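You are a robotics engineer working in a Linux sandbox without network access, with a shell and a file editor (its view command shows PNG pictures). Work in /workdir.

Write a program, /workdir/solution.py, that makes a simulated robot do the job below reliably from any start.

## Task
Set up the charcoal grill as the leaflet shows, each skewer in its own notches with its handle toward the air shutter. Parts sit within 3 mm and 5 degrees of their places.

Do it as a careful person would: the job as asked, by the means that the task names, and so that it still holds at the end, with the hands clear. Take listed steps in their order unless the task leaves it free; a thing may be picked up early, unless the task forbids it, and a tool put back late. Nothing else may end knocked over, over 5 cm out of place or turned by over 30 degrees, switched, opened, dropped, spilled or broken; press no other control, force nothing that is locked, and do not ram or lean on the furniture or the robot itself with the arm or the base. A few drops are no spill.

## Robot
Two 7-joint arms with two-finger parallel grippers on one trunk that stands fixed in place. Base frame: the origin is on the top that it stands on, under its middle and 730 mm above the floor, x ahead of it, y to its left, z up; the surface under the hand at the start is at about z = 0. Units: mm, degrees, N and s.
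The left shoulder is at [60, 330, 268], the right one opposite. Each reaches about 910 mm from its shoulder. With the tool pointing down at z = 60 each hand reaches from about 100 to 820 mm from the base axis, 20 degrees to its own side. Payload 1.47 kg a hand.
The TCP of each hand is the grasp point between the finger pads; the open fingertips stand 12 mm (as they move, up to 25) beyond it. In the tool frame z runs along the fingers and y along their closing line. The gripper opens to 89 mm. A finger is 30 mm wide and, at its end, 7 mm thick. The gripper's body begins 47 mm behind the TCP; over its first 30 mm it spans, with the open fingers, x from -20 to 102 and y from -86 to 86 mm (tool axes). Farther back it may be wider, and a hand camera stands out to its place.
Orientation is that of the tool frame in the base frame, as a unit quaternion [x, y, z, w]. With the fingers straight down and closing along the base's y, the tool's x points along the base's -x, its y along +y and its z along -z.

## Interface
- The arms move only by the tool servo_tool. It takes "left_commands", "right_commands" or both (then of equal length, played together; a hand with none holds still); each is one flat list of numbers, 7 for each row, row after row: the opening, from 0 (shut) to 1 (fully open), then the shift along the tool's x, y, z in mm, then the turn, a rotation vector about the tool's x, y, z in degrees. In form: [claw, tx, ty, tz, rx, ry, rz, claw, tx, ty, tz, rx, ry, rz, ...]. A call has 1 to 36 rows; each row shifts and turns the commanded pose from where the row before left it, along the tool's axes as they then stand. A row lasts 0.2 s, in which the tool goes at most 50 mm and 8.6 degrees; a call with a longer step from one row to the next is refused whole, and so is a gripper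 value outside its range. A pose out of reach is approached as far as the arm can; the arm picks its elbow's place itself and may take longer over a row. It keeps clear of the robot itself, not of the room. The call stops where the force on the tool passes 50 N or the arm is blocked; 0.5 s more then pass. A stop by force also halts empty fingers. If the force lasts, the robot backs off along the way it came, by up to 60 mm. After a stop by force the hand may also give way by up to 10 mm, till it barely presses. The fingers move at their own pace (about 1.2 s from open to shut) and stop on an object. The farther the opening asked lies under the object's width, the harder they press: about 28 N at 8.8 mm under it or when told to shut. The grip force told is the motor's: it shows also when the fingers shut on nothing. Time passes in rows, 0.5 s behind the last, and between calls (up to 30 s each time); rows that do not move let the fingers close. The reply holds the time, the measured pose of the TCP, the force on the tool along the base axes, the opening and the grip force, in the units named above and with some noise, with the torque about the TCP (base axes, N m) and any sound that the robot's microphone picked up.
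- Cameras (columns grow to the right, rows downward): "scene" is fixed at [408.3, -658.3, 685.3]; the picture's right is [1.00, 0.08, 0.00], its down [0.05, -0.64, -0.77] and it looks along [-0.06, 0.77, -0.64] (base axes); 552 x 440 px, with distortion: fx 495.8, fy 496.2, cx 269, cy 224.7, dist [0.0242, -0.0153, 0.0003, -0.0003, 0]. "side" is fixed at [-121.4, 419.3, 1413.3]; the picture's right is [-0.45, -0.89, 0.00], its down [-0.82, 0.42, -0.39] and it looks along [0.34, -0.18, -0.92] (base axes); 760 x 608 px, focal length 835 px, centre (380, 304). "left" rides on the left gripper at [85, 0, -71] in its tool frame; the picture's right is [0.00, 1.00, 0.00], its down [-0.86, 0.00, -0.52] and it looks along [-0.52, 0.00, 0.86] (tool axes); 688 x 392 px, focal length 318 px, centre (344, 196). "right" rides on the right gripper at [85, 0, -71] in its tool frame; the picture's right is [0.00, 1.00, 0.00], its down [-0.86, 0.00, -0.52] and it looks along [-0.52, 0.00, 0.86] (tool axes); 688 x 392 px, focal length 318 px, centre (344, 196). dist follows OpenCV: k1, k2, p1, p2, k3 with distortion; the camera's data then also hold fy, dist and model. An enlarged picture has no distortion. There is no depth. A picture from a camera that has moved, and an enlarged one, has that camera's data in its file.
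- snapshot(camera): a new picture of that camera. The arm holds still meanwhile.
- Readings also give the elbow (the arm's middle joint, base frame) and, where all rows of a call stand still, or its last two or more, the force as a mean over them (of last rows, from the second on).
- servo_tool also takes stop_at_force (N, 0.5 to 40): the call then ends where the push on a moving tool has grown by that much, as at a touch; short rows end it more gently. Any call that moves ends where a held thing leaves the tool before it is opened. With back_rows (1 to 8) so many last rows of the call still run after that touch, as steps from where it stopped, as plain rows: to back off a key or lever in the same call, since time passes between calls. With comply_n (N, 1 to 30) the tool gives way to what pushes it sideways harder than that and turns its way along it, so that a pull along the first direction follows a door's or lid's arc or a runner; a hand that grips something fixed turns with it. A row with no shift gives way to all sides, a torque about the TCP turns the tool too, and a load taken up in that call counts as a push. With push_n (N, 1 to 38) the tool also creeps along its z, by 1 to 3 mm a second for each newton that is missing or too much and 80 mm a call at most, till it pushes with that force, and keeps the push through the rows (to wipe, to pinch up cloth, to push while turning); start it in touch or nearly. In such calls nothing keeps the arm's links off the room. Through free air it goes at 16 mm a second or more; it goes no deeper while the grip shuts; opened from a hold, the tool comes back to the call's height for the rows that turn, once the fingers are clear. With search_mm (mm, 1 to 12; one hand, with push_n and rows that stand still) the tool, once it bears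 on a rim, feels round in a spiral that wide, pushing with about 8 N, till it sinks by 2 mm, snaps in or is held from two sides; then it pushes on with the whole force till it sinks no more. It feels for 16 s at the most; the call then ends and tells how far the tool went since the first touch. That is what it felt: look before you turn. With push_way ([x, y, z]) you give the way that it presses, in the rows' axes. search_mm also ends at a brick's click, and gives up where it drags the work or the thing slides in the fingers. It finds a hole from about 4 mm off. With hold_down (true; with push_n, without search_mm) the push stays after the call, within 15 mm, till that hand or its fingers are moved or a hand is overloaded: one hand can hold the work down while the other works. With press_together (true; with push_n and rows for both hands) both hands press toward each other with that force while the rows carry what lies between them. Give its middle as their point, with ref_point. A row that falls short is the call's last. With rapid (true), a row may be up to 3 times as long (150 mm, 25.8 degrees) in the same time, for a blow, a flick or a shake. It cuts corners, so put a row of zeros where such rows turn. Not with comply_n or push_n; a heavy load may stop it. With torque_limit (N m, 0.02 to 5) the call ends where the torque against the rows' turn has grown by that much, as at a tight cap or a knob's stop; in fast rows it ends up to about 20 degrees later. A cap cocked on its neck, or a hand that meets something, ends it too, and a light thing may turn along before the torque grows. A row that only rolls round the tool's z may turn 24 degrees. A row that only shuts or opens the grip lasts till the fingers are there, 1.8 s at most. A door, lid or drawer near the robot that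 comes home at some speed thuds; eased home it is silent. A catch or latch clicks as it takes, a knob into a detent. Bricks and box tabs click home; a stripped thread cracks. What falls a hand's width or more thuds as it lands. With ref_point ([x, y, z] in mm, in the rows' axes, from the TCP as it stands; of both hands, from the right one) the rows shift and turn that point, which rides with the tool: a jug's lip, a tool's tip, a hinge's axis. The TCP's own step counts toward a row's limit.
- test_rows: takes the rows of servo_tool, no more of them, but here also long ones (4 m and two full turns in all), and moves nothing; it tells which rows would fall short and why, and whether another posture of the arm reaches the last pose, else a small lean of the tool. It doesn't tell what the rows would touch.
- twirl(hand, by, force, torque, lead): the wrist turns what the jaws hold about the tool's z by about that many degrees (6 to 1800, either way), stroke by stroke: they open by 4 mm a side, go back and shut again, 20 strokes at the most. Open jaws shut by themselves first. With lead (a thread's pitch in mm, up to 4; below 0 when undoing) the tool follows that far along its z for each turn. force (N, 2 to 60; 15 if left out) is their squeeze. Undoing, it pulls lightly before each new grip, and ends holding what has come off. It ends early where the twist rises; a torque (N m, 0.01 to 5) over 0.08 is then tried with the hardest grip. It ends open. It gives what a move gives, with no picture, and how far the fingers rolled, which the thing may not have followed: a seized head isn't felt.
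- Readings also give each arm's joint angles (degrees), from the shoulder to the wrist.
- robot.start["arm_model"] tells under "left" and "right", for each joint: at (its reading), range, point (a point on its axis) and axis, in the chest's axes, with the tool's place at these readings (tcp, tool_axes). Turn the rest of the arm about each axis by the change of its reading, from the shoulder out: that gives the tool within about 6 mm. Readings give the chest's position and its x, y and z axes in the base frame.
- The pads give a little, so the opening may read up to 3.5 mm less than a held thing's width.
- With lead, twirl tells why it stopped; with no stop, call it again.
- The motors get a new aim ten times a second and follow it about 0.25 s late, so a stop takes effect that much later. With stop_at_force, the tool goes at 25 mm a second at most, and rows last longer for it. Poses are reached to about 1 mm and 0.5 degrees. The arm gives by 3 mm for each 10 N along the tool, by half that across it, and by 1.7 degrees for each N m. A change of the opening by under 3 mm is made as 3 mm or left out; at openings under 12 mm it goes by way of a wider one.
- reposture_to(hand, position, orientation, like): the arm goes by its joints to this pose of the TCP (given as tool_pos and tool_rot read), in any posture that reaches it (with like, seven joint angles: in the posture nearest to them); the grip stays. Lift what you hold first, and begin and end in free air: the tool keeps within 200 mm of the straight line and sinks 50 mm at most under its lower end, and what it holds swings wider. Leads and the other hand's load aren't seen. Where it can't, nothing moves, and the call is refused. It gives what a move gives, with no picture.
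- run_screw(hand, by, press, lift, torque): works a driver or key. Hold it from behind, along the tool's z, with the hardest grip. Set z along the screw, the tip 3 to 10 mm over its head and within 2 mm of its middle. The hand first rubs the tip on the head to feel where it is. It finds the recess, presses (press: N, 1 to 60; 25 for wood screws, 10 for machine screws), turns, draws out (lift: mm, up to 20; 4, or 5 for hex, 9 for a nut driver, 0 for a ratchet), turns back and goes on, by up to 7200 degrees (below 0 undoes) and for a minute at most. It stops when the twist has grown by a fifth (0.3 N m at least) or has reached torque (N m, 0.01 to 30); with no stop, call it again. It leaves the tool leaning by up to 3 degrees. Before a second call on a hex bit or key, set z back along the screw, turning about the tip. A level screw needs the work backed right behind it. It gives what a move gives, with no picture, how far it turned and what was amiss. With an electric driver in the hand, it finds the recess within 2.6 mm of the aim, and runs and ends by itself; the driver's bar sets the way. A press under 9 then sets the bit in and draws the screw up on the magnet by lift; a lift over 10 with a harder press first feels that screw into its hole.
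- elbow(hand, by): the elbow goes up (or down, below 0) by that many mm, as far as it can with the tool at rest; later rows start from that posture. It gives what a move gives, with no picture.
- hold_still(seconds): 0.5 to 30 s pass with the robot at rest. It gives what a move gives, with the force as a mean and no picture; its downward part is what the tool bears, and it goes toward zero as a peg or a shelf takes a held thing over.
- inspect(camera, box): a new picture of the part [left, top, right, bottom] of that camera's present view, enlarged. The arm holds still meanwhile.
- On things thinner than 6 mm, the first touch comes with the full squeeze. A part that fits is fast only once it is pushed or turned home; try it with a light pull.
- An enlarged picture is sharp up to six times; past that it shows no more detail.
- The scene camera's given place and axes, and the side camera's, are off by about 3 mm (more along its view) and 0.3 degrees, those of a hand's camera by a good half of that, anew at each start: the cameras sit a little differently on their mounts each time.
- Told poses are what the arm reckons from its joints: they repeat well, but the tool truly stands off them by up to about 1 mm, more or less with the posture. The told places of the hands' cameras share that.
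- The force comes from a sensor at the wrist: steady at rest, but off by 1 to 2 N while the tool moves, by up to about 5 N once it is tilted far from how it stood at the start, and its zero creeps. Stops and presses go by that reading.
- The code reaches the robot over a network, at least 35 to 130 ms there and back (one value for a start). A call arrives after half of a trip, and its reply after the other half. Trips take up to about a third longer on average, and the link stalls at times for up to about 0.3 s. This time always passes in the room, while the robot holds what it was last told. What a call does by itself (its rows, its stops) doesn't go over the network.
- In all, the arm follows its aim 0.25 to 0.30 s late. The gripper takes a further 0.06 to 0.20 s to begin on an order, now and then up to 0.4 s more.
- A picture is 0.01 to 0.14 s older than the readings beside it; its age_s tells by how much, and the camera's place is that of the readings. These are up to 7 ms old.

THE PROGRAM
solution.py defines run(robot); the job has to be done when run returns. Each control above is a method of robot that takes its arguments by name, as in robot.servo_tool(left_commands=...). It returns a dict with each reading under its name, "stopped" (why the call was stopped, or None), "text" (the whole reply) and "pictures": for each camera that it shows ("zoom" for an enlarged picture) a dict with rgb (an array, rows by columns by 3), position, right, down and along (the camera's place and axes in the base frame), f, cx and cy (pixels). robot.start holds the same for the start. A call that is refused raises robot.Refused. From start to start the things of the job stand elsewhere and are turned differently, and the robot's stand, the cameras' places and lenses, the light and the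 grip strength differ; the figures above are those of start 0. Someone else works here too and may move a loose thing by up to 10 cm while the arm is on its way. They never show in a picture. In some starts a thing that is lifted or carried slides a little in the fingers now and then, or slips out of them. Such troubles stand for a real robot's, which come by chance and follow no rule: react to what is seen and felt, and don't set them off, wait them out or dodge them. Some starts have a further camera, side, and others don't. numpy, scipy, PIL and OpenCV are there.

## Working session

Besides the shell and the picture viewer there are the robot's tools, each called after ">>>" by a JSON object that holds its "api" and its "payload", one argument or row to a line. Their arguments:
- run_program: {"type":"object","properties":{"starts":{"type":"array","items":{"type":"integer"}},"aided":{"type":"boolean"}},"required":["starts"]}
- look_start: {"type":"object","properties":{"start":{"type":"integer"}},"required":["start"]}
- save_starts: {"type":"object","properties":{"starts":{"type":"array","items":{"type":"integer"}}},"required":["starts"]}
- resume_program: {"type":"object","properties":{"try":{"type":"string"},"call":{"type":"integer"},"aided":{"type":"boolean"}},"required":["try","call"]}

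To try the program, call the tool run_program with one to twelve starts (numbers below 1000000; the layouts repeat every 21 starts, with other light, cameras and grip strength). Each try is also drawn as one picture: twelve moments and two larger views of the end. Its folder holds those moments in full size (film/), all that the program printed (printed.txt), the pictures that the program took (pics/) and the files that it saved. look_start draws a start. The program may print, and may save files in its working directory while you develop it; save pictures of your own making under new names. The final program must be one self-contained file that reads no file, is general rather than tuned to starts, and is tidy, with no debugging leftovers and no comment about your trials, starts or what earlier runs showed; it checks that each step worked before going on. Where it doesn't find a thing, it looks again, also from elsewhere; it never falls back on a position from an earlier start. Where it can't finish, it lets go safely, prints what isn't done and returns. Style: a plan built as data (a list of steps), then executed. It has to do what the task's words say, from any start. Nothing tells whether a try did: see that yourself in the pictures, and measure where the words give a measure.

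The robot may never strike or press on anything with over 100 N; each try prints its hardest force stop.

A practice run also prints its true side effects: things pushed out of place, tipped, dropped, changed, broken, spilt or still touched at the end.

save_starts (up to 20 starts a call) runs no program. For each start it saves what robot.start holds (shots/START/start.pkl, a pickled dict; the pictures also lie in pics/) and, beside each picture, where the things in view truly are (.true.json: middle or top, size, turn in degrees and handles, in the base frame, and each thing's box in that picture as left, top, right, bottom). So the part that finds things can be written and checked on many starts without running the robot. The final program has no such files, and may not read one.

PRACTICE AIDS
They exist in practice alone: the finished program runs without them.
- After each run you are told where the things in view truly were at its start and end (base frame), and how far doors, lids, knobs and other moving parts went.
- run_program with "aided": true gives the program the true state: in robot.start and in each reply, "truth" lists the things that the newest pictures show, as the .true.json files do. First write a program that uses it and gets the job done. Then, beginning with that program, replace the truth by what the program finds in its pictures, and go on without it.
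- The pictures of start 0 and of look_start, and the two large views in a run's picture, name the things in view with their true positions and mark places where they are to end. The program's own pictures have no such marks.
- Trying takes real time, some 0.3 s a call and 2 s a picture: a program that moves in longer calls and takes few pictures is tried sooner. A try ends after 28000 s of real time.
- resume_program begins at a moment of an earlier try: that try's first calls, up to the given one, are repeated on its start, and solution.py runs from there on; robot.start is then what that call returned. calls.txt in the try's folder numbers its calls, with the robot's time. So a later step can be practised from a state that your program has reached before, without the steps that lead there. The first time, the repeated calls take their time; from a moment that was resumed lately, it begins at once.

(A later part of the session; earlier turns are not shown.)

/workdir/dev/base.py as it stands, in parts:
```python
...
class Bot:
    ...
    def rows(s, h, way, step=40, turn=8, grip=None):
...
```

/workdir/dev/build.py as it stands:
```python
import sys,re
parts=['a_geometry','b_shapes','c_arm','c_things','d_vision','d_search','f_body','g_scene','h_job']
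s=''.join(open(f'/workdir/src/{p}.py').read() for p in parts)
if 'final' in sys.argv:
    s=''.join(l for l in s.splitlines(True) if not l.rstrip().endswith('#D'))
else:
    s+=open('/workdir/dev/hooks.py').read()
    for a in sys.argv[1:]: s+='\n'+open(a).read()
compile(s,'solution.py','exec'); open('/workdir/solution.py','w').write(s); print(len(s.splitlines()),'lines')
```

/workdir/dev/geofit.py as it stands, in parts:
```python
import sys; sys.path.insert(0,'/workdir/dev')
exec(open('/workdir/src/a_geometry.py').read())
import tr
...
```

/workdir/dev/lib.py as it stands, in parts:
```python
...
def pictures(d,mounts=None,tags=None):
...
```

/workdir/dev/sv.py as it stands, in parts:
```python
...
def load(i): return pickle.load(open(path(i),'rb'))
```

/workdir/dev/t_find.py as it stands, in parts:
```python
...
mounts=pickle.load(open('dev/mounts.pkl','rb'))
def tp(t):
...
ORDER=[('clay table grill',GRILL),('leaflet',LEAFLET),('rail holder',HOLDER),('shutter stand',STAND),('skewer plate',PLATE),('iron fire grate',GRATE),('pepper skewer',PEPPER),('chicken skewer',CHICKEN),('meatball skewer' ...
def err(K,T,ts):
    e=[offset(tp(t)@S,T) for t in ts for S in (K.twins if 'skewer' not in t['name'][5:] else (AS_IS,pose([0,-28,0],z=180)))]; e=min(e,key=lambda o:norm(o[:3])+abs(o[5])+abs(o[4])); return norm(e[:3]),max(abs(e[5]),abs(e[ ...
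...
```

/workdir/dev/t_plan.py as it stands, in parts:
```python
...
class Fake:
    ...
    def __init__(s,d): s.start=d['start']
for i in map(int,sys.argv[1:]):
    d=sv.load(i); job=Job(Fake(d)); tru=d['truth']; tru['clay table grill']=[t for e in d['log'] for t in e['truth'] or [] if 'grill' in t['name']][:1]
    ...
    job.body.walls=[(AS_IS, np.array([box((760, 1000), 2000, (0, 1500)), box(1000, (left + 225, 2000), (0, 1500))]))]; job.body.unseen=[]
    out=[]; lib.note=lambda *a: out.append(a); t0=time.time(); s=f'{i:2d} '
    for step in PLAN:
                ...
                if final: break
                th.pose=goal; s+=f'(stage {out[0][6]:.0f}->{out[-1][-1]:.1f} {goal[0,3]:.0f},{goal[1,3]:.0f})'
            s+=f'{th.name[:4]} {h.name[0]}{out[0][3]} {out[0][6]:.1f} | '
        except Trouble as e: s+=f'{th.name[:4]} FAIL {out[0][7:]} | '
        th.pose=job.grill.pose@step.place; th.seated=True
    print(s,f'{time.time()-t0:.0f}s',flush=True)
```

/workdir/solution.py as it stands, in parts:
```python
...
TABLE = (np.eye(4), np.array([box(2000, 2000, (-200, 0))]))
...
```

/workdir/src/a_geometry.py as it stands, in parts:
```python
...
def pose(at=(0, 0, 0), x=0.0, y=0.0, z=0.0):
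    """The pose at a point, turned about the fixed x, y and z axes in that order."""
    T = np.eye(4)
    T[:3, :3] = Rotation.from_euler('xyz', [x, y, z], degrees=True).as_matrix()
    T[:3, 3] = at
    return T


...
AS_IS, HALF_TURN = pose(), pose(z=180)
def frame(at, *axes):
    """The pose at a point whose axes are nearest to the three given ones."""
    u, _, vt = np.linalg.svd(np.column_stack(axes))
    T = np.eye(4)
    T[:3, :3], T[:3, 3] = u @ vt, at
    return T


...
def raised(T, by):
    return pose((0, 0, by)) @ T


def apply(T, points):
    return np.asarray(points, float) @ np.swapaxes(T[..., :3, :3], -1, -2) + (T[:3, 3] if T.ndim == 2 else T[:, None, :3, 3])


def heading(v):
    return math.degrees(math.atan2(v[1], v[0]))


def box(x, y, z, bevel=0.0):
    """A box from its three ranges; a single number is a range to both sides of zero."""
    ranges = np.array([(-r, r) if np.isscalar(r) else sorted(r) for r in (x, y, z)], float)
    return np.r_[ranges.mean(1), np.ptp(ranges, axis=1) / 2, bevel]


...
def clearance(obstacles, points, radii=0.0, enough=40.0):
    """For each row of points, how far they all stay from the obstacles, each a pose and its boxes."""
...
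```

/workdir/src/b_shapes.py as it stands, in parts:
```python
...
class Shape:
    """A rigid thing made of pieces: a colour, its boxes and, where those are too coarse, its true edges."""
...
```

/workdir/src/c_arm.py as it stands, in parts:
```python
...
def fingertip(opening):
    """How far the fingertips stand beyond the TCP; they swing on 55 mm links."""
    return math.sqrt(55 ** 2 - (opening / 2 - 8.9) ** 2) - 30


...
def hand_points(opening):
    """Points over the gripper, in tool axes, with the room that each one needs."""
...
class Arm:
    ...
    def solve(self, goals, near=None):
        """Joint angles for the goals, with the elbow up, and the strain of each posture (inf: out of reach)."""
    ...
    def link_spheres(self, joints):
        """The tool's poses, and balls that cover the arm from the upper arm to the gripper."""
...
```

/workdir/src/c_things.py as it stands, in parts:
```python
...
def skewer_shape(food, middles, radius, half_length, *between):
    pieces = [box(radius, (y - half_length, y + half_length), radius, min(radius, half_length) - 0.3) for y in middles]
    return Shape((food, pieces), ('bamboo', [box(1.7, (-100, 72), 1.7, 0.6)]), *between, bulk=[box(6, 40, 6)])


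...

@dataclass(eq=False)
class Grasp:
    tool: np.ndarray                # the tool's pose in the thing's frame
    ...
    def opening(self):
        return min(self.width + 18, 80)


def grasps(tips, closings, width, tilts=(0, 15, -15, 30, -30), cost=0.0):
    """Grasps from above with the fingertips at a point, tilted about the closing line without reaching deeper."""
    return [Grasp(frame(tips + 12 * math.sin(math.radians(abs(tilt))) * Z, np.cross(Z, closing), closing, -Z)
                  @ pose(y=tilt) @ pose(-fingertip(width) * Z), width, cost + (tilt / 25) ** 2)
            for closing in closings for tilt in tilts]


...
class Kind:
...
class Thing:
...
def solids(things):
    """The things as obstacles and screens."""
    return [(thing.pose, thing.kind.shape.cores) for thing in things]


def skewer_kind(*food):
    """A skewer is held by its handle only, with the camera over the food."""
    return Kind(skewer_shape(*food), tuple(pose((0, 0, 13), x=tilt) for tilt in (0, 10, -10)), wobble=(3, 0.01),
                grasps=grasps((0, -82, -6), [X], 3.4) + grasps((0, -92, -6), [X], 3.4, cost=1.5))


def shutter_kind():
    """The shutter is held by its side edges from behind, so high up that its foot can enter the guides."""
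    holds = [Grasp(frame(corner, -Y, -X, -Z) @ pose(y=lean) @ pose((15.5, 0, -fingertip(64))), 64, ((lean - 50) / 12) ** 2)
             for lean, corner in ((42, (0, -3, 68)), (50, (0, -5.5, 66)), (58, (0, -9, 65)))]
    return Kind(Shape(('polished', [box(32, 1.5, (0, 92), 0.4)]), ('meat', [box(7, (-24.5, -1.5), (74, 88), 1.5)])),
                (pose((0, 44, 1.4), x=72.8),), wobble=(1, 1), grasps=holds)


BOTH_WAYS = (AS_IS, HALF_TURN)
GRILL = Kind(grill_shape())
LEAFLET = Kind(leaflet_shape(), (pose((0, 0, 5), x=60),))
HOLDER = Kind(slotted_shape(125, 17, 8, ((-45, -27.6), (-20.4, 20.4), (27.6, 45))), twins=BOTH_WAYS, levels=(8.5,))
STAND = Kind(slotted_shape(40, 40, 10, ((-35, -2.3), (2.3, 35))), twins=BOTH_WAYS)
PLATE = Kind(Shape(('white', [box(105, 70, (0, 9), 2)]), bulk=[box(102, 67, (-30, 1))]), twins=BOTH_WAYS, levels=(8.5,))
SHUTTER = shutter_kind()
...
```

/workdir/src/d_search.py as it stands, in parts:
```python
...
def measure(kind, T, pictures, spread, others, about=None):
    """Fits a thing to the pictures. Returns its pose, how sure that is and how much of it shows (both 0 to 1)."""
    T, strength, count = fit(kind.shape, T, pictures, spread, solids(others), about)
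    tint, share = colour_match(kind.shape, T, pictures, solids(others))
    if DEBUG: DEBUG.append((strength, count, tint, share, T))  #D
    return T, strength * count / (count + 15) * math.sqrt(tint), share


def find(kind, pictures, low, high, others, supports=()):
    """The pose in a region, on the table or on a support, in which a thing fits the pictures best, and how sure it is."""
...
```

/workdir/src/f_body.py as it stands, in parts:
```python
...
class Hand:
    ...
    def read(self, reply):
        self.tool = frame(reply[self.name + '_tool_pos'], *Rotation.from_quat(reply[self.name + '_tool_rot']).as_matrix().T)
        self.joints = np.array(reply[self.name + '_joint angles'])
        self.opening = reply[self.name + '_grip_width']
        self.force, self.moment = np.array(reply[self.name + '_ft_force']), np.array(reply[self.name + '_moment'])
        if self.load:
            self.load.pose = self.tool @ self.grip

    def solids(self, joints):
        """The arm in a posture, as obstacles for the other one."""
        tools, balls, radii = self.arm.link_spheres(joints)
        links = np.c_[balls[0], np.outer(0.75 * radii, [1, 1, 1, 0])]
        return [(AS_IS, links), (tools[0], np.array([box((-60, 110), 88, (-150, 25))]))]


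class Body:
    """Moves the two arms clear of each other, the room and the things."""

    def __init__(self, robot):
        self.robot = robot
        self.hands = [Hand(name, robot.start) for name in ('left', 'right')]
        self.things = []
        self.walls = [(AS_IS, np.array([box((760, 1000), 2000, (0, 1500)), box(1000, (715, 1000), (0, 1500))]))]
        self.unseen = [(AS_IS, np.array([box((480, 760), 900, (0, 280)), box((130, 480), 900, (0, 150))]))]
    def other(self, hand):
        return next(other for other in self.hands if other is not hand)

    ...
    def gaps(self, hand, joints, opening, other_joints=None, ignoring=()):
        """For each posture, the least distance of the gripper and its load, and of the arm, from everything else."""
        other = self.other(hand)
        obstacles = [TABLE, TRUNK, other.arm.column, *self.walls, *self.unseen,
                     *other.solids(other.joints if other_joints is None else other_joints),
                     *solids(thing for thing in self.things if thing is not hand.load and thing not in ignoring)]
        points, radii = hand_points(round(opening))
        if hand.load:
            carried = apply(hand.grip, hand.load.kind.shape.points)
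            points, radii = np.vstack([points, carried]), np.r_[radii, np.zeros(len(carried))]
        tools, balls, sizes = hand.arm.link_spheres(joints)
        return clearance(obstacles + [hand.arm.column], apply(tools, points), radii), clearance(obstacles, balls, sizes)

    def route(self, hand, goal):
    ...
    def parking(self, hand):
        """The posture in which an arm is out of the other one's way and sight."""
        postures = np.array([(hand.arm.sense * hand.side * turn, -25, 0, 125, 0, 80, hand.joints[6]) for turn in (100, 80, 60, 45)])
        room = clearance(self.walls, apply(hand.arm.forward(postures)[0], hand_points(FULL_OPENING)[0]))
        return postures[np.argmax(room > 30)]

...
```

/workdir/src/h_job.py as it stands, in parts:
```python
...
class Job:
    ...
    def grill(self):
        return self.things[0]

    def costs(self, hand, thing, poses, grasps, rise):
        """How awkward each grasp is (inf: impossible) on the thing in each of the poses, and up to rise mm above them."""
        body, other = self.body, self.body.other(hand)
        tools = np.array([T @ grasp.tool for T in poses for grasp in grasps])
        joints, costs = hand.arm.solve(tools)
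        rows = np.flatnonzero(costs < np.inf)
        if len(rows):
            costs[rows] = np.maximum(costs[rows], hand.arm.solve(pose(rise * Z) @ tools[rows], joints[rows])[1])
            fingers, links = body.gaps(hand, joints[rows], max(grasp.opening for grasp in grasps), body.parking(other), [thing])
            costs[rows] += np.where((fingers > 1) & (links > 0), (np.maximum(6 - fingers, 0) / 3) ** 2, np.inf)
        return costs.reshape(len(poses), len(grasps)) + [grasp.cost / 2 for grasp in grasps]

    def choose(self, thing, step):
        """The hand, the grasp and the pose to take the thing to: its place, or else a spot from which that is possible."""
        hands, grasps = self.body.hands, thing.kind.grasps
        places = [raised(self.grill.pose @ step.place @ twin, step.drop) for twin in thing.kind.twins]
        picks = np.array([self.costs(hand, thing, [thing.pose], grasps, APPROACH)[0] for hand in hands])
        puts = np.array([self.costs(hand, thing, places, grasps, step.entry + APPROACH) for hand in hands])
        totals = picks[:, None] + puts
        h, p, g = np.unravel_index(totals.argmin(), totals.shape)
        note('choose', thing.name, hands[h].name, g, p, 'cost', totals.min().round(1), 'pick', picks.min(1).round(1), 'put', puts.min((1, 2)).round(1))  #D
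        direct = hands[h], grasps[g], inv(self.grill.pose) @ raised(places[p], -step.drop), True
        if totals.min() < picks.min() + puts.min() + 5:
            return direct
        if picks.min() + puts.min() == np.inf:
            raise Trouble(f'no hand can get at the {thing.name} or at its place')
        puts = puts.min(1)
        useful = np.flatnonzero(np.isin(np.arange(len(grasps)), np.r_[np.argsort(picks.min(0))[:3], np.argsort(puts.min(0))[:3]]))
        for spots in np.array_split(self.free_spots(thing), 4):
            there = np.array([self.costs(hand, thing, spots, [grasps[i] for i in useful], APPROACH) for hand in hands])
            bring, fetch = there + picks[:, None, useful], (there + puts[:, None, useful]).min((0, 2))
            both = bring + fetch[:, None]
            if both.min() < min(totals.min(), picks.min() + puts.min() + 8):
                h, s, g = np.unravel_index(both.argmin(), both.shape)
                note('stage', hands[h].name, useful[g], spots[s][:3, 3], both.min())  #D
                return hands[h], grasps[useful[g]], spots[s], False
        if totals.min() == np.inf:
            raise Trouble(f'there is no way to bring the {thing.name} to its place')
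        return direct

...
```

```bash
cd /workdir; cat > dev/mk_known.py <<'E'
from t_find import *
out={}
for i in map(int,sys.argv[2:]):
    d=sv.load(i); ps=pictures(d,mounts[i],('overview',)); tru=d['truth']
    for n in tru:
        l=[t for p in ps for t in p.truth if t['name']==n]
        if len(tru[n])==1 and l: tru[n]=l[:1]
    known=[]
    for n,K in dict(ORDER).items():
        for t in tru[n]:
            T=tp(t)
            if 'skewer' in n[5:] or K is SHUTTER:
                T,s=find(K,ps,T[:2,3]-150,T[:2,3]+150,known,known)
                if err(K,T,[t])[0]>8: print(i,n,'off')
            elif K.grasps: T=measure(K,T,ps,(1,1,.5,.1,.1,.5),known)[0]
            known.append(Thing(n,K,T))
    out[i]=[(t.name,t.pose) for t in known]
pickle.dump(out,open(sys.argv[1],'wb'))
E
(dev/py dev/mk_known.py /tmp/k1.pkl 0 1 2 3 4 5 6 7 8 9 10 &  dev/py dev/mk_known.py /tmp/k2.pkl 11 12 13 14 15 16 17 18 19 20; wait); python3 -c "
import pickle;pickle.dump({**pickle.load(open('/tmp/k1.pkl','rb')),**pickle.load(open('/tmp/k2.pkl','rb'))},open('dev/known.pkl','wb'))"
python3 - <<'E'
s=open('/workdir/dev/t_plan.py').read()
a=s.index('for i in map'); b=s.index('    out=[]; lib.note')
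s=s[:a]+'''KN=pickle.load(open('dev/known.pkl','rb'))
def setup(i):
    job=Job(Fake(sv.load(i))); job.things+=[Thing(n,dict(ORDER)[n],T) for n,T in KN[i]]
    left=488 if i==16 else 790; job.eyes.low,job.eyes.high=np.array([20,left-1290]),np.array([730,left])
    job.body.walls=[(AS_IS, np.array([box((760, 1000), 2000, (0, 1500)), box(1000, (left + 225, 2000), (0, 1500))]))]; job.body.unseen=[]
    return job
def why(job,th,T):
    b=job.body
    for h in b.hands:
        for k,g in enumerate(th.kind.grasps[:5]):
            q,st=h.arm.solve(T@g.tool); o=b.other(h)
            obs={'table':[TABLE],'trunk':[TRUNK],'col':[h.arm.column,o.arm.column],'wall':b.walls,'other':o.solids(b.parking(o)),**{t.name:solids([t]) for t in job.things if t is not th}}
            P,r=hand_points(round(g.opening)); _,B,s=h.arm.link_spheres(q)
            f={n:clearance(ob,apply((T@g.tool)[None],P),r)[0] for n,ob in obs.items()}; l={n:clearance(ob,B,s)[0] for n,ob in obs.items() if n!='col'}
            print('     ',h.name,k,st.round(1),q[0].round().astype(int),{n:round(float(v)) for n,v in f.items() if v<2},{n:round(float(v)) for n,v in l.items() if v<0})
for i in map(int,sys.argv[1:]) if __name__=='__main__' else ():
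    job=setup(i)
'''+s[b:]
s=s.replace("""        except Trouble as e: s+=f'{th.name[:4]} FAIL {out[0][7:]} | '""","""        except Trouble as e:
            s+=f'{th.name[:4]} FAIL | '; pk=out[0][8].min()==np.inf; print(i,th.name,'pick' if pk else 'put',th.pose[:3,3],round(heading(th.pose[:,0]))); why(job,th,th.pose if pk else raised(job.grill.pose@step.place,step.drop))""")
s=s.replace("    print(s,f","    if 'FAIL' not in s and ('stage' in s or os.environ.get('ALL')): print(s,f")
open('/workdir/dev/t_plan.py','w').write(s)
E
(dev/py dev/t_plan.py 0 1 2 3 4 5 6 7 8 9 10 > /tmp/a.txt 2>&1 &  dev/py dev/t_plan.py 11 12 13 14 15 16 17 18 19 20 > /tmp/b.txt 2>&1; wait); cat /tmp/a.txt /tmp/b.txt
```

```text
2 air shutter pick [418.49  82.41   3.39] -175
      left 0 [0.6] [ 16   8   0 149  70  31  47] {'clay table grill': -13} {}
      left 1 [0.4] [ 21   7   0 149  58  24  62] {'clay table grill': -13} {}
      left 2 [0.2] [ 23   7   0 150  39  21  82] {'clay table grill': -13} {}
      right 0 [0.9] [ 62  72   0  36 -16  98 -31] {'clay table grill': -13} {}
      right 1 [0.] [ 60  58   0  61 -13  80 -31] {'clay table grill': -13} {}
      right 2 [0.] [ 58  50   0  75 -10  67 -32] {'clay table grill': -13} {}
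6 air shutter pick [ 225.13 -271.48    1.08] 141
      left 0 [0.4] [ 61  33   0 111  53  35  67] {'skewer plate': -2} {}
      left 1 [0.2] [ 63  33   0 110  39  33  81] {'skewer plate': -1} {}
      left 2 [0.1] [ 65  33   0 109  24  33  96] {'skewer plate': 0} {}
      right 0 [0.] [ 36   7   0 147 -10  56  -6] {'skewer plate': -2} {}
      right 1 [0.] [ 35   0   0 154  -9  47  -8] {'skewer plate': -1} {}
      right 2 [0.] [ 33  -6   0 161  -9  38 -10] {'skewer plate': 0} {}
8 air shutter pick [562.61  24.85   0.38] 171
      left 0 [0.3] [ 14  34   0 109  46  44  59] {'leaflet': -33} {}
      left 1 [0.2] [ 17  33   0 109  36  40  70] {'leaflet': -27} {}
      left 2 [0.1] [ 20  32   0 109  24  37  82] {'leaflet': -18} {}
      right 0 [inf] [ 51  68  -9  44  -8  90 -35] {'leaflet': -33} {}
      right 1 [inf] [ 48  67  -7  45  -7  84 -35] {'leaflet': -27} {}
      right 2 [inf] [ 44  78   0  24  -9  89 -37] {'leaflet': -18} {}
11 air shutter put [482.15 103.41   2.29] 132
      left 0 [inf] [ 17 -50  -5 181 -73  14  81] {} {}
      left 1 [inf] [  49 -116    8  181  -30   67   49] {} {}
      left 2 [inf] [-175 -116  -90  181  -15  178 -131] {} {'clay table grill': -82}
      right 0 [0.4] [ 74  31   0  98 -55  51 109] {} {'other': -23}
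      right 1 [0.5] [ 77  32   0  99 -65  55 118] {} {'other': -16}
      right 2 [0.7] [ 79  34   0  99 -73  60 125] {} {'other': -12}
12 air shutter pick [350.89  25.5    1.82] 85
      left 0 [0.] [33 41  0 92 15 75 20] {'shutter stand': -8} {}
      left 1 [0.] [ 35  35   0 102  13  64  22] {'shutter stand': -10} {}
      left 2 [0.] [ 37  29   0 111  10  53  24] {'shutter stand': -12} {}
      right 0 [0.] [34 43  0 90 20 73 29] {'shutter stand': -8} {}
      right 1 [0.] [37 37  0 99 17 63 32] {'shutter stand': -10} {}
      right 2 [0.] [ 39  32   0 107  13  53  35] {'shutter stand': -12} {}
13 (stage inf->0.5 502,-112)air  r1 0.3 | iron l2 0.4 | char r0 0.1 | char l5 0.3 | notc l0 0.9 | notc l5 1.7 | chic l2 1.5 | pepp l0 1.3 | meat r0 0.1 |  2s
16 chicken skewer pick [ 164.41 -449.55   13.26] -97
      left 0 [inf] [88 67  0 46  0 63 82] {'col': -20} {'trunk': -69, 'other': -43}
      left 1 [inf] [95 69 -6 42 -9 67 90] {'col': -23} {'trunk': -97, 'other': -43}
      left 2 [inf] [80 68  9 45  6 68 75] {'col': -12} {'trunk': -37, 'other': -43}
      left 3 [inf] [100  78 -10  29 -19  74  96] {'col': -25} {'trunk': -104, 'other': -27}
      left 4 [inf] [73 70 16 44 12 73 69] {'col': -10} {'trunk': -9, 'other': -23}
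      right 0 [inf] [ -77 -116    0  181   -1  110  -71] {'col': -20} {'trunk': -89}
      right 1 [inf] [-102 -116   20  181   31  117 -100] {'col': -23} {'trunk': -10}
      right 2 [inf] [-52 -77  -4 181 -15  74 -41] {'col': -12} {'trunk': -25}
      right 3 [inf] [-139  -81    8  181   29   87 -140] {'col': -25} {}
      right 4 [inf] [-42 -28  -1 180 -22  55 -19] {'col': -10} {}
16 meatball skewer pick [ 259.71 -370.16   21.  ] 90
      left 0 [inf] [  68   68    0   42    0   69 -112] {'clay table grill': -7} {}
      left 1 [inf] [  61   67    7   44    6   73 -118] {'clay table grill': -4} {}
      left 2 [inf] [  73   83   -3   16  -11   76 -105] {'clay table grill': -10} {}
      left 3 [inf] [  55   70   12   42   12   82 -122] {'clay table grill': -1} {}
      left 4 [0.5] [ 77  71   0  41 -32  64 -90] {'clay table grill': -9} {'trunk': -12, 'other': -17}
      right 0 [inf] [ -8 -11   0 166   0  25 172] {'clay table grill': -7} {}
      right 1 [inf] [ -7  -1   0 152  -3  44 175] {'clay table grill': -4} {}
      right 2 [3.4] [ -5 -17   1 179  19   4 157] {'clay table grill': -10} {}
      right 3 [inf] [ -6  11   0 137  -3  62 177] {'clay table grill': -1} {}
      right 4 [inf] [-27  -8   1 181 -25 -30 180] {'clay table grill': -9} {}
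17 pepper skewer pick [ 508.99 -291.85   11.94] 98
      left 0 [inf] [  49   68    0   44    0   64 -123] {} {}
      left 1 [inf] [  43   69    6   41    5   75 -128] {} {}
      left 2 [inf] [  54   72   -5   39   -8   61 -115] {} {}
      left 3 [inf] [  38   71   10   39    9   85 -130] {} {}
      left 4 [inf] [  57   95  -11    2  -16   71 -110] {} {'clay table grill': -27, 'iron fire grate': -4, 'notched rail': -49, 'charcoal stick': -7, 'air shutter': -16}
      right 0 [inf] [  5  28   0 114   0  38 177] {} {}
      right 1 [inf] [  6  39   0  94  -1  63 178] {} {}
      right 2 [inf] [  5  23   0 130   3  13 175] {} {}
      right 3 [inf] [  6  54   0  67  -1  89 178] {} {'wall': -23}
      right 4 [inf] [   1   23    3  141   -6  -14 -179] {} {}
18 air shutter pick [281.02 -30.55  12.5 ] 134
      left 0 [0.2] [ 34  15   0 134  42  46  44] {'clay table grill': -11} {}
      left 1 [0.2] [ 39  13   0 137  36  40  53] {'clay table grill': -10} {}
      left 2 [0.1] [ 43  11   0 139  26  34  64] {'clay table grill': -3} {}
      right 0 [0.] [50 36  0 98  4 76  5] {'clay table grill': -11} {}
      right 1 [0.] [ 50  29   0 108   3  64   5] {'clay table grill': -10} {}
      right 2 [0.] [ 51  24   0 118   3  53   6] {'clay table grill': -3} {}
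19 air shutter pick [545.84 -91.02   2.24] 179
      left 0 [0.4] [ 29  34   0 110  56  33  71] {'shutter stand': -14} {}
      left 1 [0.2] [ 31  34   0 109  40  31  86] {'shutter stand': -14} {}
      left 2 [0.1] [ 32  34   0 107  23  33 102] {'shutter stand': -14} {}
      right 0 [0.1] [ 43  54   0  70 -23  79 -38] {'shutter stand': -14} {}
      right 1 [0.] [ 40  48   0  80 -19  68 -40] {'shutter stand': -14} {}
      right 2 [0.] [ 38  43   0  88 -14  59 -43] {'shutter stand': -14} {}
20 air shutter pick [154.03 155.66   4.28] 168
      left 0 [inf] [ -10 -116   32  181   55  115   64] {'col': -27, 'clay table grill': 1} {}
      left 1 [inf] [  11 -116   57  181   72  114   76] {'col': -17} {}
      left 2 [inf] [  27 -116   30  181   40  107   96] {'col': -17} {}
      right 0 [0.9] [ 78  72   0  36   1 103   1] {'col': -27, 'clay table grill': 1} {'trunk': -21, 'other': -32}
      right 1 [0.] [79 55  0 65  1 83  1] {'col': -17} {'trunk': -19, 'other': -47}
      right 2 [0.] [79 46  0 81  1 68  1] {'col': -17} {'trunk': -13, 'other': -30}
20 pepper skewer pick [ 204.24 -329.4    17.51] -147
      left 0 [0.] [80 39  0 94  1 49 23] {'col': -15} {'trunk': -7, 'other': -18}
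      left 1 [0.] [ 82  32   0 111 -13  26  35] {'col': -14} {'trunk': -6, 'other': -7}
      left 2 [0.] [78 52  0 69  6 75 19] {'col': -13} {'trunk': -15, 'other': -42}
      left 3 [0.9] [ 79  29   0 118 -59  12  79] {'col': -12} {}
      left 4 [inf] [75 68  3 42  7 99 19] {'col': -6} {'trunk': -4, 'other': -14}
      right 0 [inf] [  31 -116    2  181    3  106   88] {'col': -15} {}
      right 1 [inf] [  62 -116   -9  181  -20  106  119] {'col': -14} {}
      right 2 [inf] [   1 -116   12  181   25  107   57] {'col': -13} {}
      right 3 [inf] [ 77 -41  -2 181 -26  59 150] {'col': -12} {}
      right 4 [inf] [-11 -36   2 181  28  58  26] {'col': -6} {}
```

```bash
cd /workdir; python3 - <<'E'
p='src/c_things.py'; s=open(p).read()
s=s.replace("return min(self.width + 18, 80)","return self.width + 11")
a=s.index('def skewer_kind'); b=s.index('BOTH_WAYS = ')
s=s[:a]+'''def skewer_kind(*food):
    """A skewer is held by its bare stick only: best by the handle, with the camera over the food."""
    holds = [g for y, closing, cost in ((-82, X, 0), (-92, X, 2), (-82, -X, ASIDE), (-66, X, ASIDE), (-66, -X, ASIDE),
                                        (64, X, ASIDE), (64, -X, ASIDE)) for g in grasps((0, y, -6), [closing], 3.4, cost=cost)]
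    return Kind(skewer_shape(*food), tuple(pose((0, 0, 13), x=tilt) for tilt in (0, 10, -10)), wobble=(3, 0.01), grasps=holds)


def shutter_kind():
    """The shutter is held by its side edges: best from behind and so high up that its foot can enter the guides."""
    rest = pose((0, 44, 1.4), x=72.8)
    holds = [Grasp(frame(corner, -Y, -X, -Z) @ pose(y=lean) @ pose((15.5, 0, -fingertip(64))), 64, ((lean - 50) / 12) ** 2)
             for lean, corner in ((42, (0, -3, 68)), (50, (0, -5.5, 66)), (58, (0, -9, 65)))]
    holds += [Grasp(inv(rest) @ g.tool, 64, g.cost) for y, z, cost in ((-36, 10, 0), (-15, 5, 0), (5, 3.5, 0), (22, 3, 2))
              for g in grasps((0, y, z), [X, -X], 64, cost=ASIDE + cost)]
    return Kind(Shape(('polished', [box(32, 1.5, (0, 92), 0.4)]), ('meat', [box(7, (-24.5, -1.5), (74, 88), 1.5)])),
                (rest,), wobble=(1, 1), grasps=holds)


ASIDE = 20      # the cost of a grasp that serves only to lay a thing out in the open
'''+s[b:]
s=s.replace("12 * math.sin(math.radians(abs(tilt)))","14 * math.sin(math.radians(abs(tilt)))")
open(p,'w').write(s)

p='src/f_body.py'; s=open(p).read()
a=s.index('    def solids(self, joints):'); b=s.index('class Body')
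s=s[:a].rstrip()+'\n\n\n'+s[b:]
s=s.replace("""                     *other.solids(other.joints if other_joints is None else other_joints),
""","")
s=s.replace("""        return clearance(obstacles + [hand.arm.column], apply(tools, points), radii), clearance(obstacles, balls, sizes)
""","""        other_tool, other_balls, _ = other.arm.link_spheres(other.joints if other_joints is None else other_joints)
        obstacles.append((other_tool[0], np.array([box((-60, 110), 88, (-150, 25))])))
        points = apply(tools, points)
        return (np.minimum(clearance(obstacles + [hand.arm.column], points, radii), ball_gaps(points[:, ::5], 10, other_balls[0], sizes)),
                np.minimum(clearance(obstacles, balls, sizes), ball_gaps(balls, sizes, other_balls[0], sizes)))
""")
s=s.replace("""        postures = np.array([(hand.arm.sense * hand.side * turn, -25, 0, 125, 0, 80, hand.joints[6]) for turn in (100, 80, 60, 45)])
""","""        postures = np.array([(hand.arm.sense * hand.side * turn, lean, 0, bend, 0, 180 - lean - bend, hand.joints[6])
                             for turn, lean, bend in ((105, 0, 85), (100, -25, 115), (50, -25, 115))])
""")
open(p,'w').write(s)

p='src/a_geometry.py'; s=open(p).read()
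s+='''

def ball_gaps(points, radii, balls, sizes):
    """For each row of points, how far they all stay from the balls."""
    return ((norm(points[:, :, None] - balls, axis=-1) - sizes).min(2) - radii).min(1)
'''
open(p,'w').write(s)

p='src/h_job.py'; s=open(p).read()
s=s.replace("+ [grasp.cost / 2 for grasp in grasps]","+ [grasp.cost / 2 for grasp in grasps]")
s=s.replace("        if totals.min() < picks.min() + puts.min() + 5:","        if totals.min() < min(picks.min() + puts.min() + 5, ASIDE):")
s=s.replace("            if both.min() < min(totals.min(), picks.min() + puts.min() + 8):","            if both.min() < np.inf and both.min() < 2 * (picks.min() + puts.min()) + 8:")
open(p,'w').write(s)

s=open('dev/t_plan.py').read()
s=s.replace("'other':o.solids(b.parking(o)),","")
s=s.replace("""        for k,g in enumerate(th.kind.grasps[:5]):
            q,st=h.arm.solve(T@g.tool); o=b.other(h)""","""        rows=[]
        for k,g in enumerate(th.kind.grasps):
            q,st=h.arm.solve(T@g.tool); o=b.other(h)
            if st[0]==np.inf: continue""")
s=s.replace("            print('     ',h.name,k,st.round(1),q[0].round().astype(int),{n:round(float(v)) for n,v in f.items() if v<2},{n:round(float(v)) for n,v in l.items() if v<0})",
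"""            ff,ll=b.gaps(h,q,g.opening,b.parking(o),[th])
            rows.append((-min(ff[0],ll[0]),h.name,k,st.round(1),ff.round(),ll.round(),{n:round(float(v)) for n,v in f.items() if v<2},{n:round(float(v)) for n,v in l.items() if v<0}))
        for r in sorted(rows,key=lambda r:r[0])[:2]: print('    ',*r[1:])""")
s=s.replace("s+=f'(stage {out[0][6]:.0f}->","s+=f'(stage {out[-1][1][0]}{out[-1][2]} {out[0][6]:.0f}->")
open('dev/t_plan.py','w').write(s)
E
cat > dev/t1.py <<'E'
from t_plan import *
job=setup(0); h=job.body.hands[0]
for t,l,b in ((105,0,85),(100,-25,115),(50,-25,115)):
    T,B,r=h.arm.link_spheres([-t,l,0,b,0,180-l-b,0]); print(T[0,:3,3],B[0,1],B[0,2])
E
dev/py dev/t1.py
(dev/py dev/t_plan.py 0 1 2 3 4 5 6 7 8 9 10 > /tmp/a.txt 2>&1 &  dev/py dev/t_plan.py 11 12 13 14 15 16 17 18 19 20 > /tmp/b.txt 2>&1; wait); cat /tmp/a.txt /tmp/b.txt
```

```text
[-59.74 777.18 421.28] [ 46.38 380.77 561.05] [-40.13 703.78 668.09]
[  0.63 667.03 386.49] [ 73.21 254.95 555.81] [ 13.79 592.21 633.3 ]
[280.02 592.12 386.49] [ 11.   271.63 555.81] [231.16 533.94 633.3 ]
 2 (stage l25 inf->20.6 416,-290)air  r1 0.2 | iron l2 0.4 | char r5 0.4 | char l5 0.4 | notc l0 1.1 | notc l2 0.4 | chic l4 3.0 | pepp l0 1.2 | meat r2 1.3 |  3s
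 6 (stage l28 22->20.3 580,-54)air  r1 0.3 | iron l2 0.4 | char r0 0.4 | char r0 0.4 | notc l5 0.0 | notc l7 0.4 | chic r2 1.4 | pepp l2 1.4 | meat r5 3.7 |  3s
 8 (stage r18 inf->20.2 422,-348)air  r1 0.2 | iron l5 0.0 | char r5 0.4 | char l0 0.4 | notc l5 0.9 | notc l5 1.1 | chic r0 1.5 | pepp r0 0.1 | meat l0 0.1 |  3s
11 (stage l1 inf->1.4 518,188)air  r0 1.3 | iron l7 0.4 | char l0 0.4 | char r5 0.4 | notc l7 0.4 | notc l5 0.0 | chic r0 0.1 | pepp l0 1.2 | meat r2 1.3 |  3s
12 air shutter pick [350.89  25.5    1.82] 85
     left 38 [0.] [1.] [40.] {'clay table grill': 1} {}
     left 33 [0.] [1.] [40.] {'clay table grill': 1} {}
     right 33 [0.] [1.] [40.] {'clay table grill': 1} {}
     right 38 [0.] [1.] [40.] {'clay table grill': 1} {}
13 (stage l1 23->0.4 502,-112)air  r1 0.2 | iron l2 0.4 | char r0 0.4 | char l5 0.7 | notc l0 1.0 | notc l2 1.7 | chic r2 1.4 | pepp l0 1.3 | meat r0 0.1 |  3s
16 meatball skewer pick [ 259.71 -370.16   21.  ] 90
     left 9 [0.7] [-7.] [-8.] {'clay table grill': -7} {'trunk': -8}
     left 4 [0.5] [-6.] [-12.] {'clay table grill': -6} {'trunk': -12}
     right 14 [0.] [-1.] [40.] {'clay table grill': -1} {}
     right 34 [0.] [-1.] [40.] {'clay table grill': -1} {}
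17 air  r1 0.3 | iron l7 0.5 | char r0 0.4 | char r0 0.4 | notc l0 0.0 | notc l0 1.0 | chic l0 0.9 | (stage r30 20->20.1 460,190)pepp r0 0.1 | meat l0 0.1 |  3s
18 (stage r28 inf->20.9 542,8)air  l1 0.9 | iron l5 0.4 | char l5 0.4 | char r5 0.4 | notc l5 0.0 | notc l5 0.9 | chic r0 0.8 | pepp l0 0.1 | meat l0 1.4 |  3s
19 (stage r38 inf->22.6 420,-414)air  l1 0.6 | iron l0 0.0 | char r0 0.4 | char r5 0.4 | notc l5 0.0 | notc l5 1.0 | chic r2 1.3 | pepp l0 0.1 | meat r0 0.9 |  3s
20 (stage r18 inf->20.7 500,26)air  r1 0.7 | iron l7 0.4 | char r0 0.4 | char r0 0.4 | notc l5 0.9 | notc l5 1.0 | chic l2 1.3 | (stage r27 inf->20.6 180,70)pepp r0 0.1 | meat r0 0.1 |  4s
```

```bash
cd /workdir; python3 - <<'E'
p='src/c_things.py'; s=open(p).read()
a=s.index('def grasps('); b=s.index('@dataclass(eq=False)\nclass Kind')
s=s[:a]+'''def grasps(tips, closings, width, cost=0.0, rolls=(0,)):
    """Grasps from above with the fingertips at a point, tilted about the closing line without reaching deeper."""
    return [Grasp(frame(tips + 14 * math.sin(math.radians(abs(tilt))) * Z, np.cross(Z, closing), closing, -Z)
                  @ pose(x=roll, y=tilt) @ pose(-fingertip(width) * Z), width, cost + (tilt / 25) ** 2)
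            for closing in closings for roll in rolls for tilt in (0, 15, -15, 30, -30)]


'''+s[b:]
s=s.replace("""    holds = [g for y, closing, cost in ((-82, X, 0), (-92, X, 2), (-82, -X, ASIDE), (-66, X, ASIDE), (-66, -X, ASIDE),
                                        (64, X, ASIDE), (64, -X, ASIDE)) for g in grasps((0, y, -6), [closing], 3.4, cost=cost)]
""","""    holds = grasps((0, -82, -6), [X], 3.4) + grasps((0, -92, -6), [X], 3.4, 2)
    for y in (-85, -66, 64):
        holds += grasps((0, y, -6), [X, -X], 3.4, ASIDE) + grasps((0, y, -4), [X, -X], 3.4, ASIDE + 2, (25, -25))
""")
s=s.replace("""    holds += [Grasp(inv(rest) @ g.tool, 64, g.cost) for y, z, cost in ((-36, 10, 0), (-15, 5, 0), (5, 3.5, 0), (22, 3, 2))
              for g in grasps((0, y, z), [X, -X], 64, cost=ASIDE + cost)]
""","""    for y, z, cost, rolls in ((-36, 10, 0, [0]), (-15, 5, 0, [0]), (5, 3.5, 0, [0]), (22, 3, 2, [0]), (-25, 11, 3, [10, -10])):
        holds += [Grasp(inv(rest) @ g.tool, 64, g.cost) for g in grasps((0, y, z), [X, -X], 64, ASIDE + cost, rolls)]
""")
open(p,'w').write(s)
E
dev/py dev/t_plan.py 12 16; python3 dev/build.py
```

```text
12 air shutter pick [350.89  25.5    1.82] 85
     left 38 [0.] [1.] [40.] {'clay table grill': 1} {}
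     left 33 [0.] [1.] [40.] {'clay table grill': 1} {}
     right 33 [0.] [1.] [40.] {'clay table grill': 1} {}
     right 38 [0.] [1.] [40.] {'clay table grill': 1} {}
16 air  l1 0.3 | iron r0 0.0 | char r0 0.4 | char r5 0.4 | notc l5 0.0 | notc r2 0.6 | (stage r52 24->24.8 460,-32)chic r0 0.1 | pepp r0 0.1 | (stage r92 24->23.9 460,-32)meat l0 0.1 |  6s
1367 lines
```

>>> {"api": "run_program", "payload": {
  "starts": [0,3]
}}

```text
start 0: the program ran to its end; ended at 553 s after 356 calls; force stops 0; side effects: grill chicken is still touched; picture: runs/010_start0/film.png
truly, at the start (base frame, mm): clay table grill middle [278.0, 135.0, 62.0], turned -97.0 degrees; iron fire grate middle [267.0, 525.0, 16.0], turned 117.0 degrees; air shutter middle [613.0, -119.0, 4.0], turned -63.0 degrees; notched rail middle [402.0, 452.0, 20.0], turned -89.0 degrees; charcoal stick middle [559.0, 72.0, 13.0], turned -92.0 degrees; notched rail middle [450.0, 453.0, 20.0], turned -89.0 degrees; charcoal stick middle [467.0, -201.0, 13.0], turned -40.0 degrees; chicken skewer middle [147.0, -68.0, 16.0], turned -98.0 degrees; pepper skewer middle [224.0, -196.0, 21.0], turned 22.0 degrees; meatball skewer middle [458.0, 62.0, 13.0], turned -35.0 degrees; shutter stand middle [445.0, -85.0, 20.0], turned -90.0 degrees; skewer plate middle [249.0, -155.0, 5.0], turned -99.0 degrees
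truly, at the end (base frame, mm): clay table grill middle [278.0, 135.0, 62.0], turned -97.0 degrees; iron fire grate middle [281.0, 134.0, 82.0], turned 83.0 degrees; air shutter middle [200.0, 144.0, 60.0], turned -97.0 degrees; notched rail middle [339.0, 127.0, 124.0], turned -97.0 degrees; charcoal stick middle [274.0, 73.0, 84.0], turned -97.0 degrees; notched rail middle [223.0, 141.0, 124.0], turned 83.0 degrees; charcoal stick middle [288.0, 194.0, 84.0], turned 83.0 degrees; chicken skewer middle [146.0, -68.0, 76.0], turned -98.0 degrees; pepper skewer middle [224.0, -196.0, 21.0], turned 22.0 degrees; meatball skewer middle [458.0, 62.0, 13.0], turned -35.0 degrees; skewer plate middle [249.0, -155.0, 5.0], turned -99.0 degrees; shutter stand middle [445.0, -85.0, 20.0], turned -90.0 degrees
Traceback (most recent call last):
  File "solution.py", line 1364, in run
    try: _run(robot)
         ~~~~^^^^^^^
  File "solution.py", line 1342, in run
    job.carry_out(step)
    ~~~~~~~~~~~~~^^^^^^
  File "solution.py", line 1325, in carry_out
    self.pick(hand, thing, grasp)
    ~~~~~~~~~^^^^^^^^^^^^^^^^^^^^
  File "solution.py", line 1268, in pick
    self.see_load(hand, eyes.picture(hand))
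    ~~~~~~~~~~~~~^^^^^^^^^^^^^^^^^^^^^^^^^^
  File "solution.py", line 1277, in see_load
    raise Trouble(f'the {thing.name} is not in the fingers as it should be')
<run_path>.Trouble: the chicken skewer is not in the fingers as it should be

start 3: the program ran to its end; ended at 528 s after 347 calls; force stops 0; side effects: grill chicken is still touched; picture: runs/010_start3/film.png
truly, at the start (base frame, mm): clay table grill middle [291.0, 243.0, 62.0], turned -94.0 degrees; iron fire grate middle [117.0, 562.0, 16.0], turned -146.0 degrees; air shutter middle [401.0, -239.0, 4.0], turned 66.0 degrees; notched rail middle [303.0, 610.0, 20.0], turned -93.0 degrees; charcoal stick middle [490.0, -126.0, 13.0], turned -94.0 degrees; notched rail middle [450.0, 591.0, 12.0], turned 72.0 degrees; charcoal stick middle [645.0, -76.0, 13.0], turned -100.0 degrees; chicken skewer middle [462.0, 265.0, 13.0], turned -3.0 degrees; pepper skewer middle [141.0, 53.0, 13.0], turned 161.0 degrees; meatball skewer middle [572.0, 8.0, 13.0], turned -8.0 degrees; shutter stand middle [445.0, 15.0, 20.0], turned -90.0 degrees; skewer plate middle [295.0, -60.0, 5.0], turned -90.0 degrees; leaflet middle [632.0, 394.0, 133.0], turned -84.0 degrees
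truly, at the end (base frame, mm): clay table grill middle [291.0, 243.0, 62.0], turned -94.0 degrees; iron fire grate middle [296.0, 242.0, 82.0], turned 86.0 degrees; air shutter middle [214.0, 249.0, 60.0], turned -94.0 degrees; notched rail middle [354.0, 239.0, 124.0], turned 86.0 degrees; charcoal stick middle [291.0, 182.0, 84.0], turned -94.0 degrees; notched rail middle [237.0, 247.0, 124.0], turned 86.0 degrees; charcoal stick middle [299.0, 304.0, 84.0], turned 86.0 degrees; chicken skewer middle [320.0, 315.0, 174.0], turned -82.0 degrees; pepper skewer middle [141.0, 53.0, 13.0], turned 161.0 degrees; meatball skewer middle [572.0, 8.0, 13.0], turned -8.0 degrees; rail holder middle [327.0, 608.0, 9.0], turned -93.0 degrees; shutter stand middle [445.0, 15.0, 20.0], turned -90.0 degrees; leaflet middle [632.0, 394.0, 133.0], turned -84.0 degrees; skewer plate middle [295.0, -60.0, 5.0], turned -90.0 degrees
Traceback (most recent call last):
  File "solution.py", line 1364, in run
    try: _run(robot)
         ~~~~^^^^^^^
  File "solution.py", line 1342, in run
    job.carry_out(step)
    ~~~~~~~~~~~~~^^^^^^
  File "solution.py", line 1329, in carry_out
    self.insert(hand, goal, step)
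    ~~~~~~~~~~~^^^^^^^^^^^^^^^^^^
  File "solution.py", line 1300, in insert
    body.move(hand, raised(grill.pose @ place @ inv(hand.grip), height), 10)
    ~~~~~~~~~^^^^^^^^^^^^^^^^^^^^^^^^^^^^^^^^^^^^^^^^^^^^^^^^^^^^^^^^^^^^^^^
  File "solution.py", line 1001, in move
    raise Trouble(f'the {hand.name} arm falls short')
<run_path>.Trouble: the right arm falls short
```

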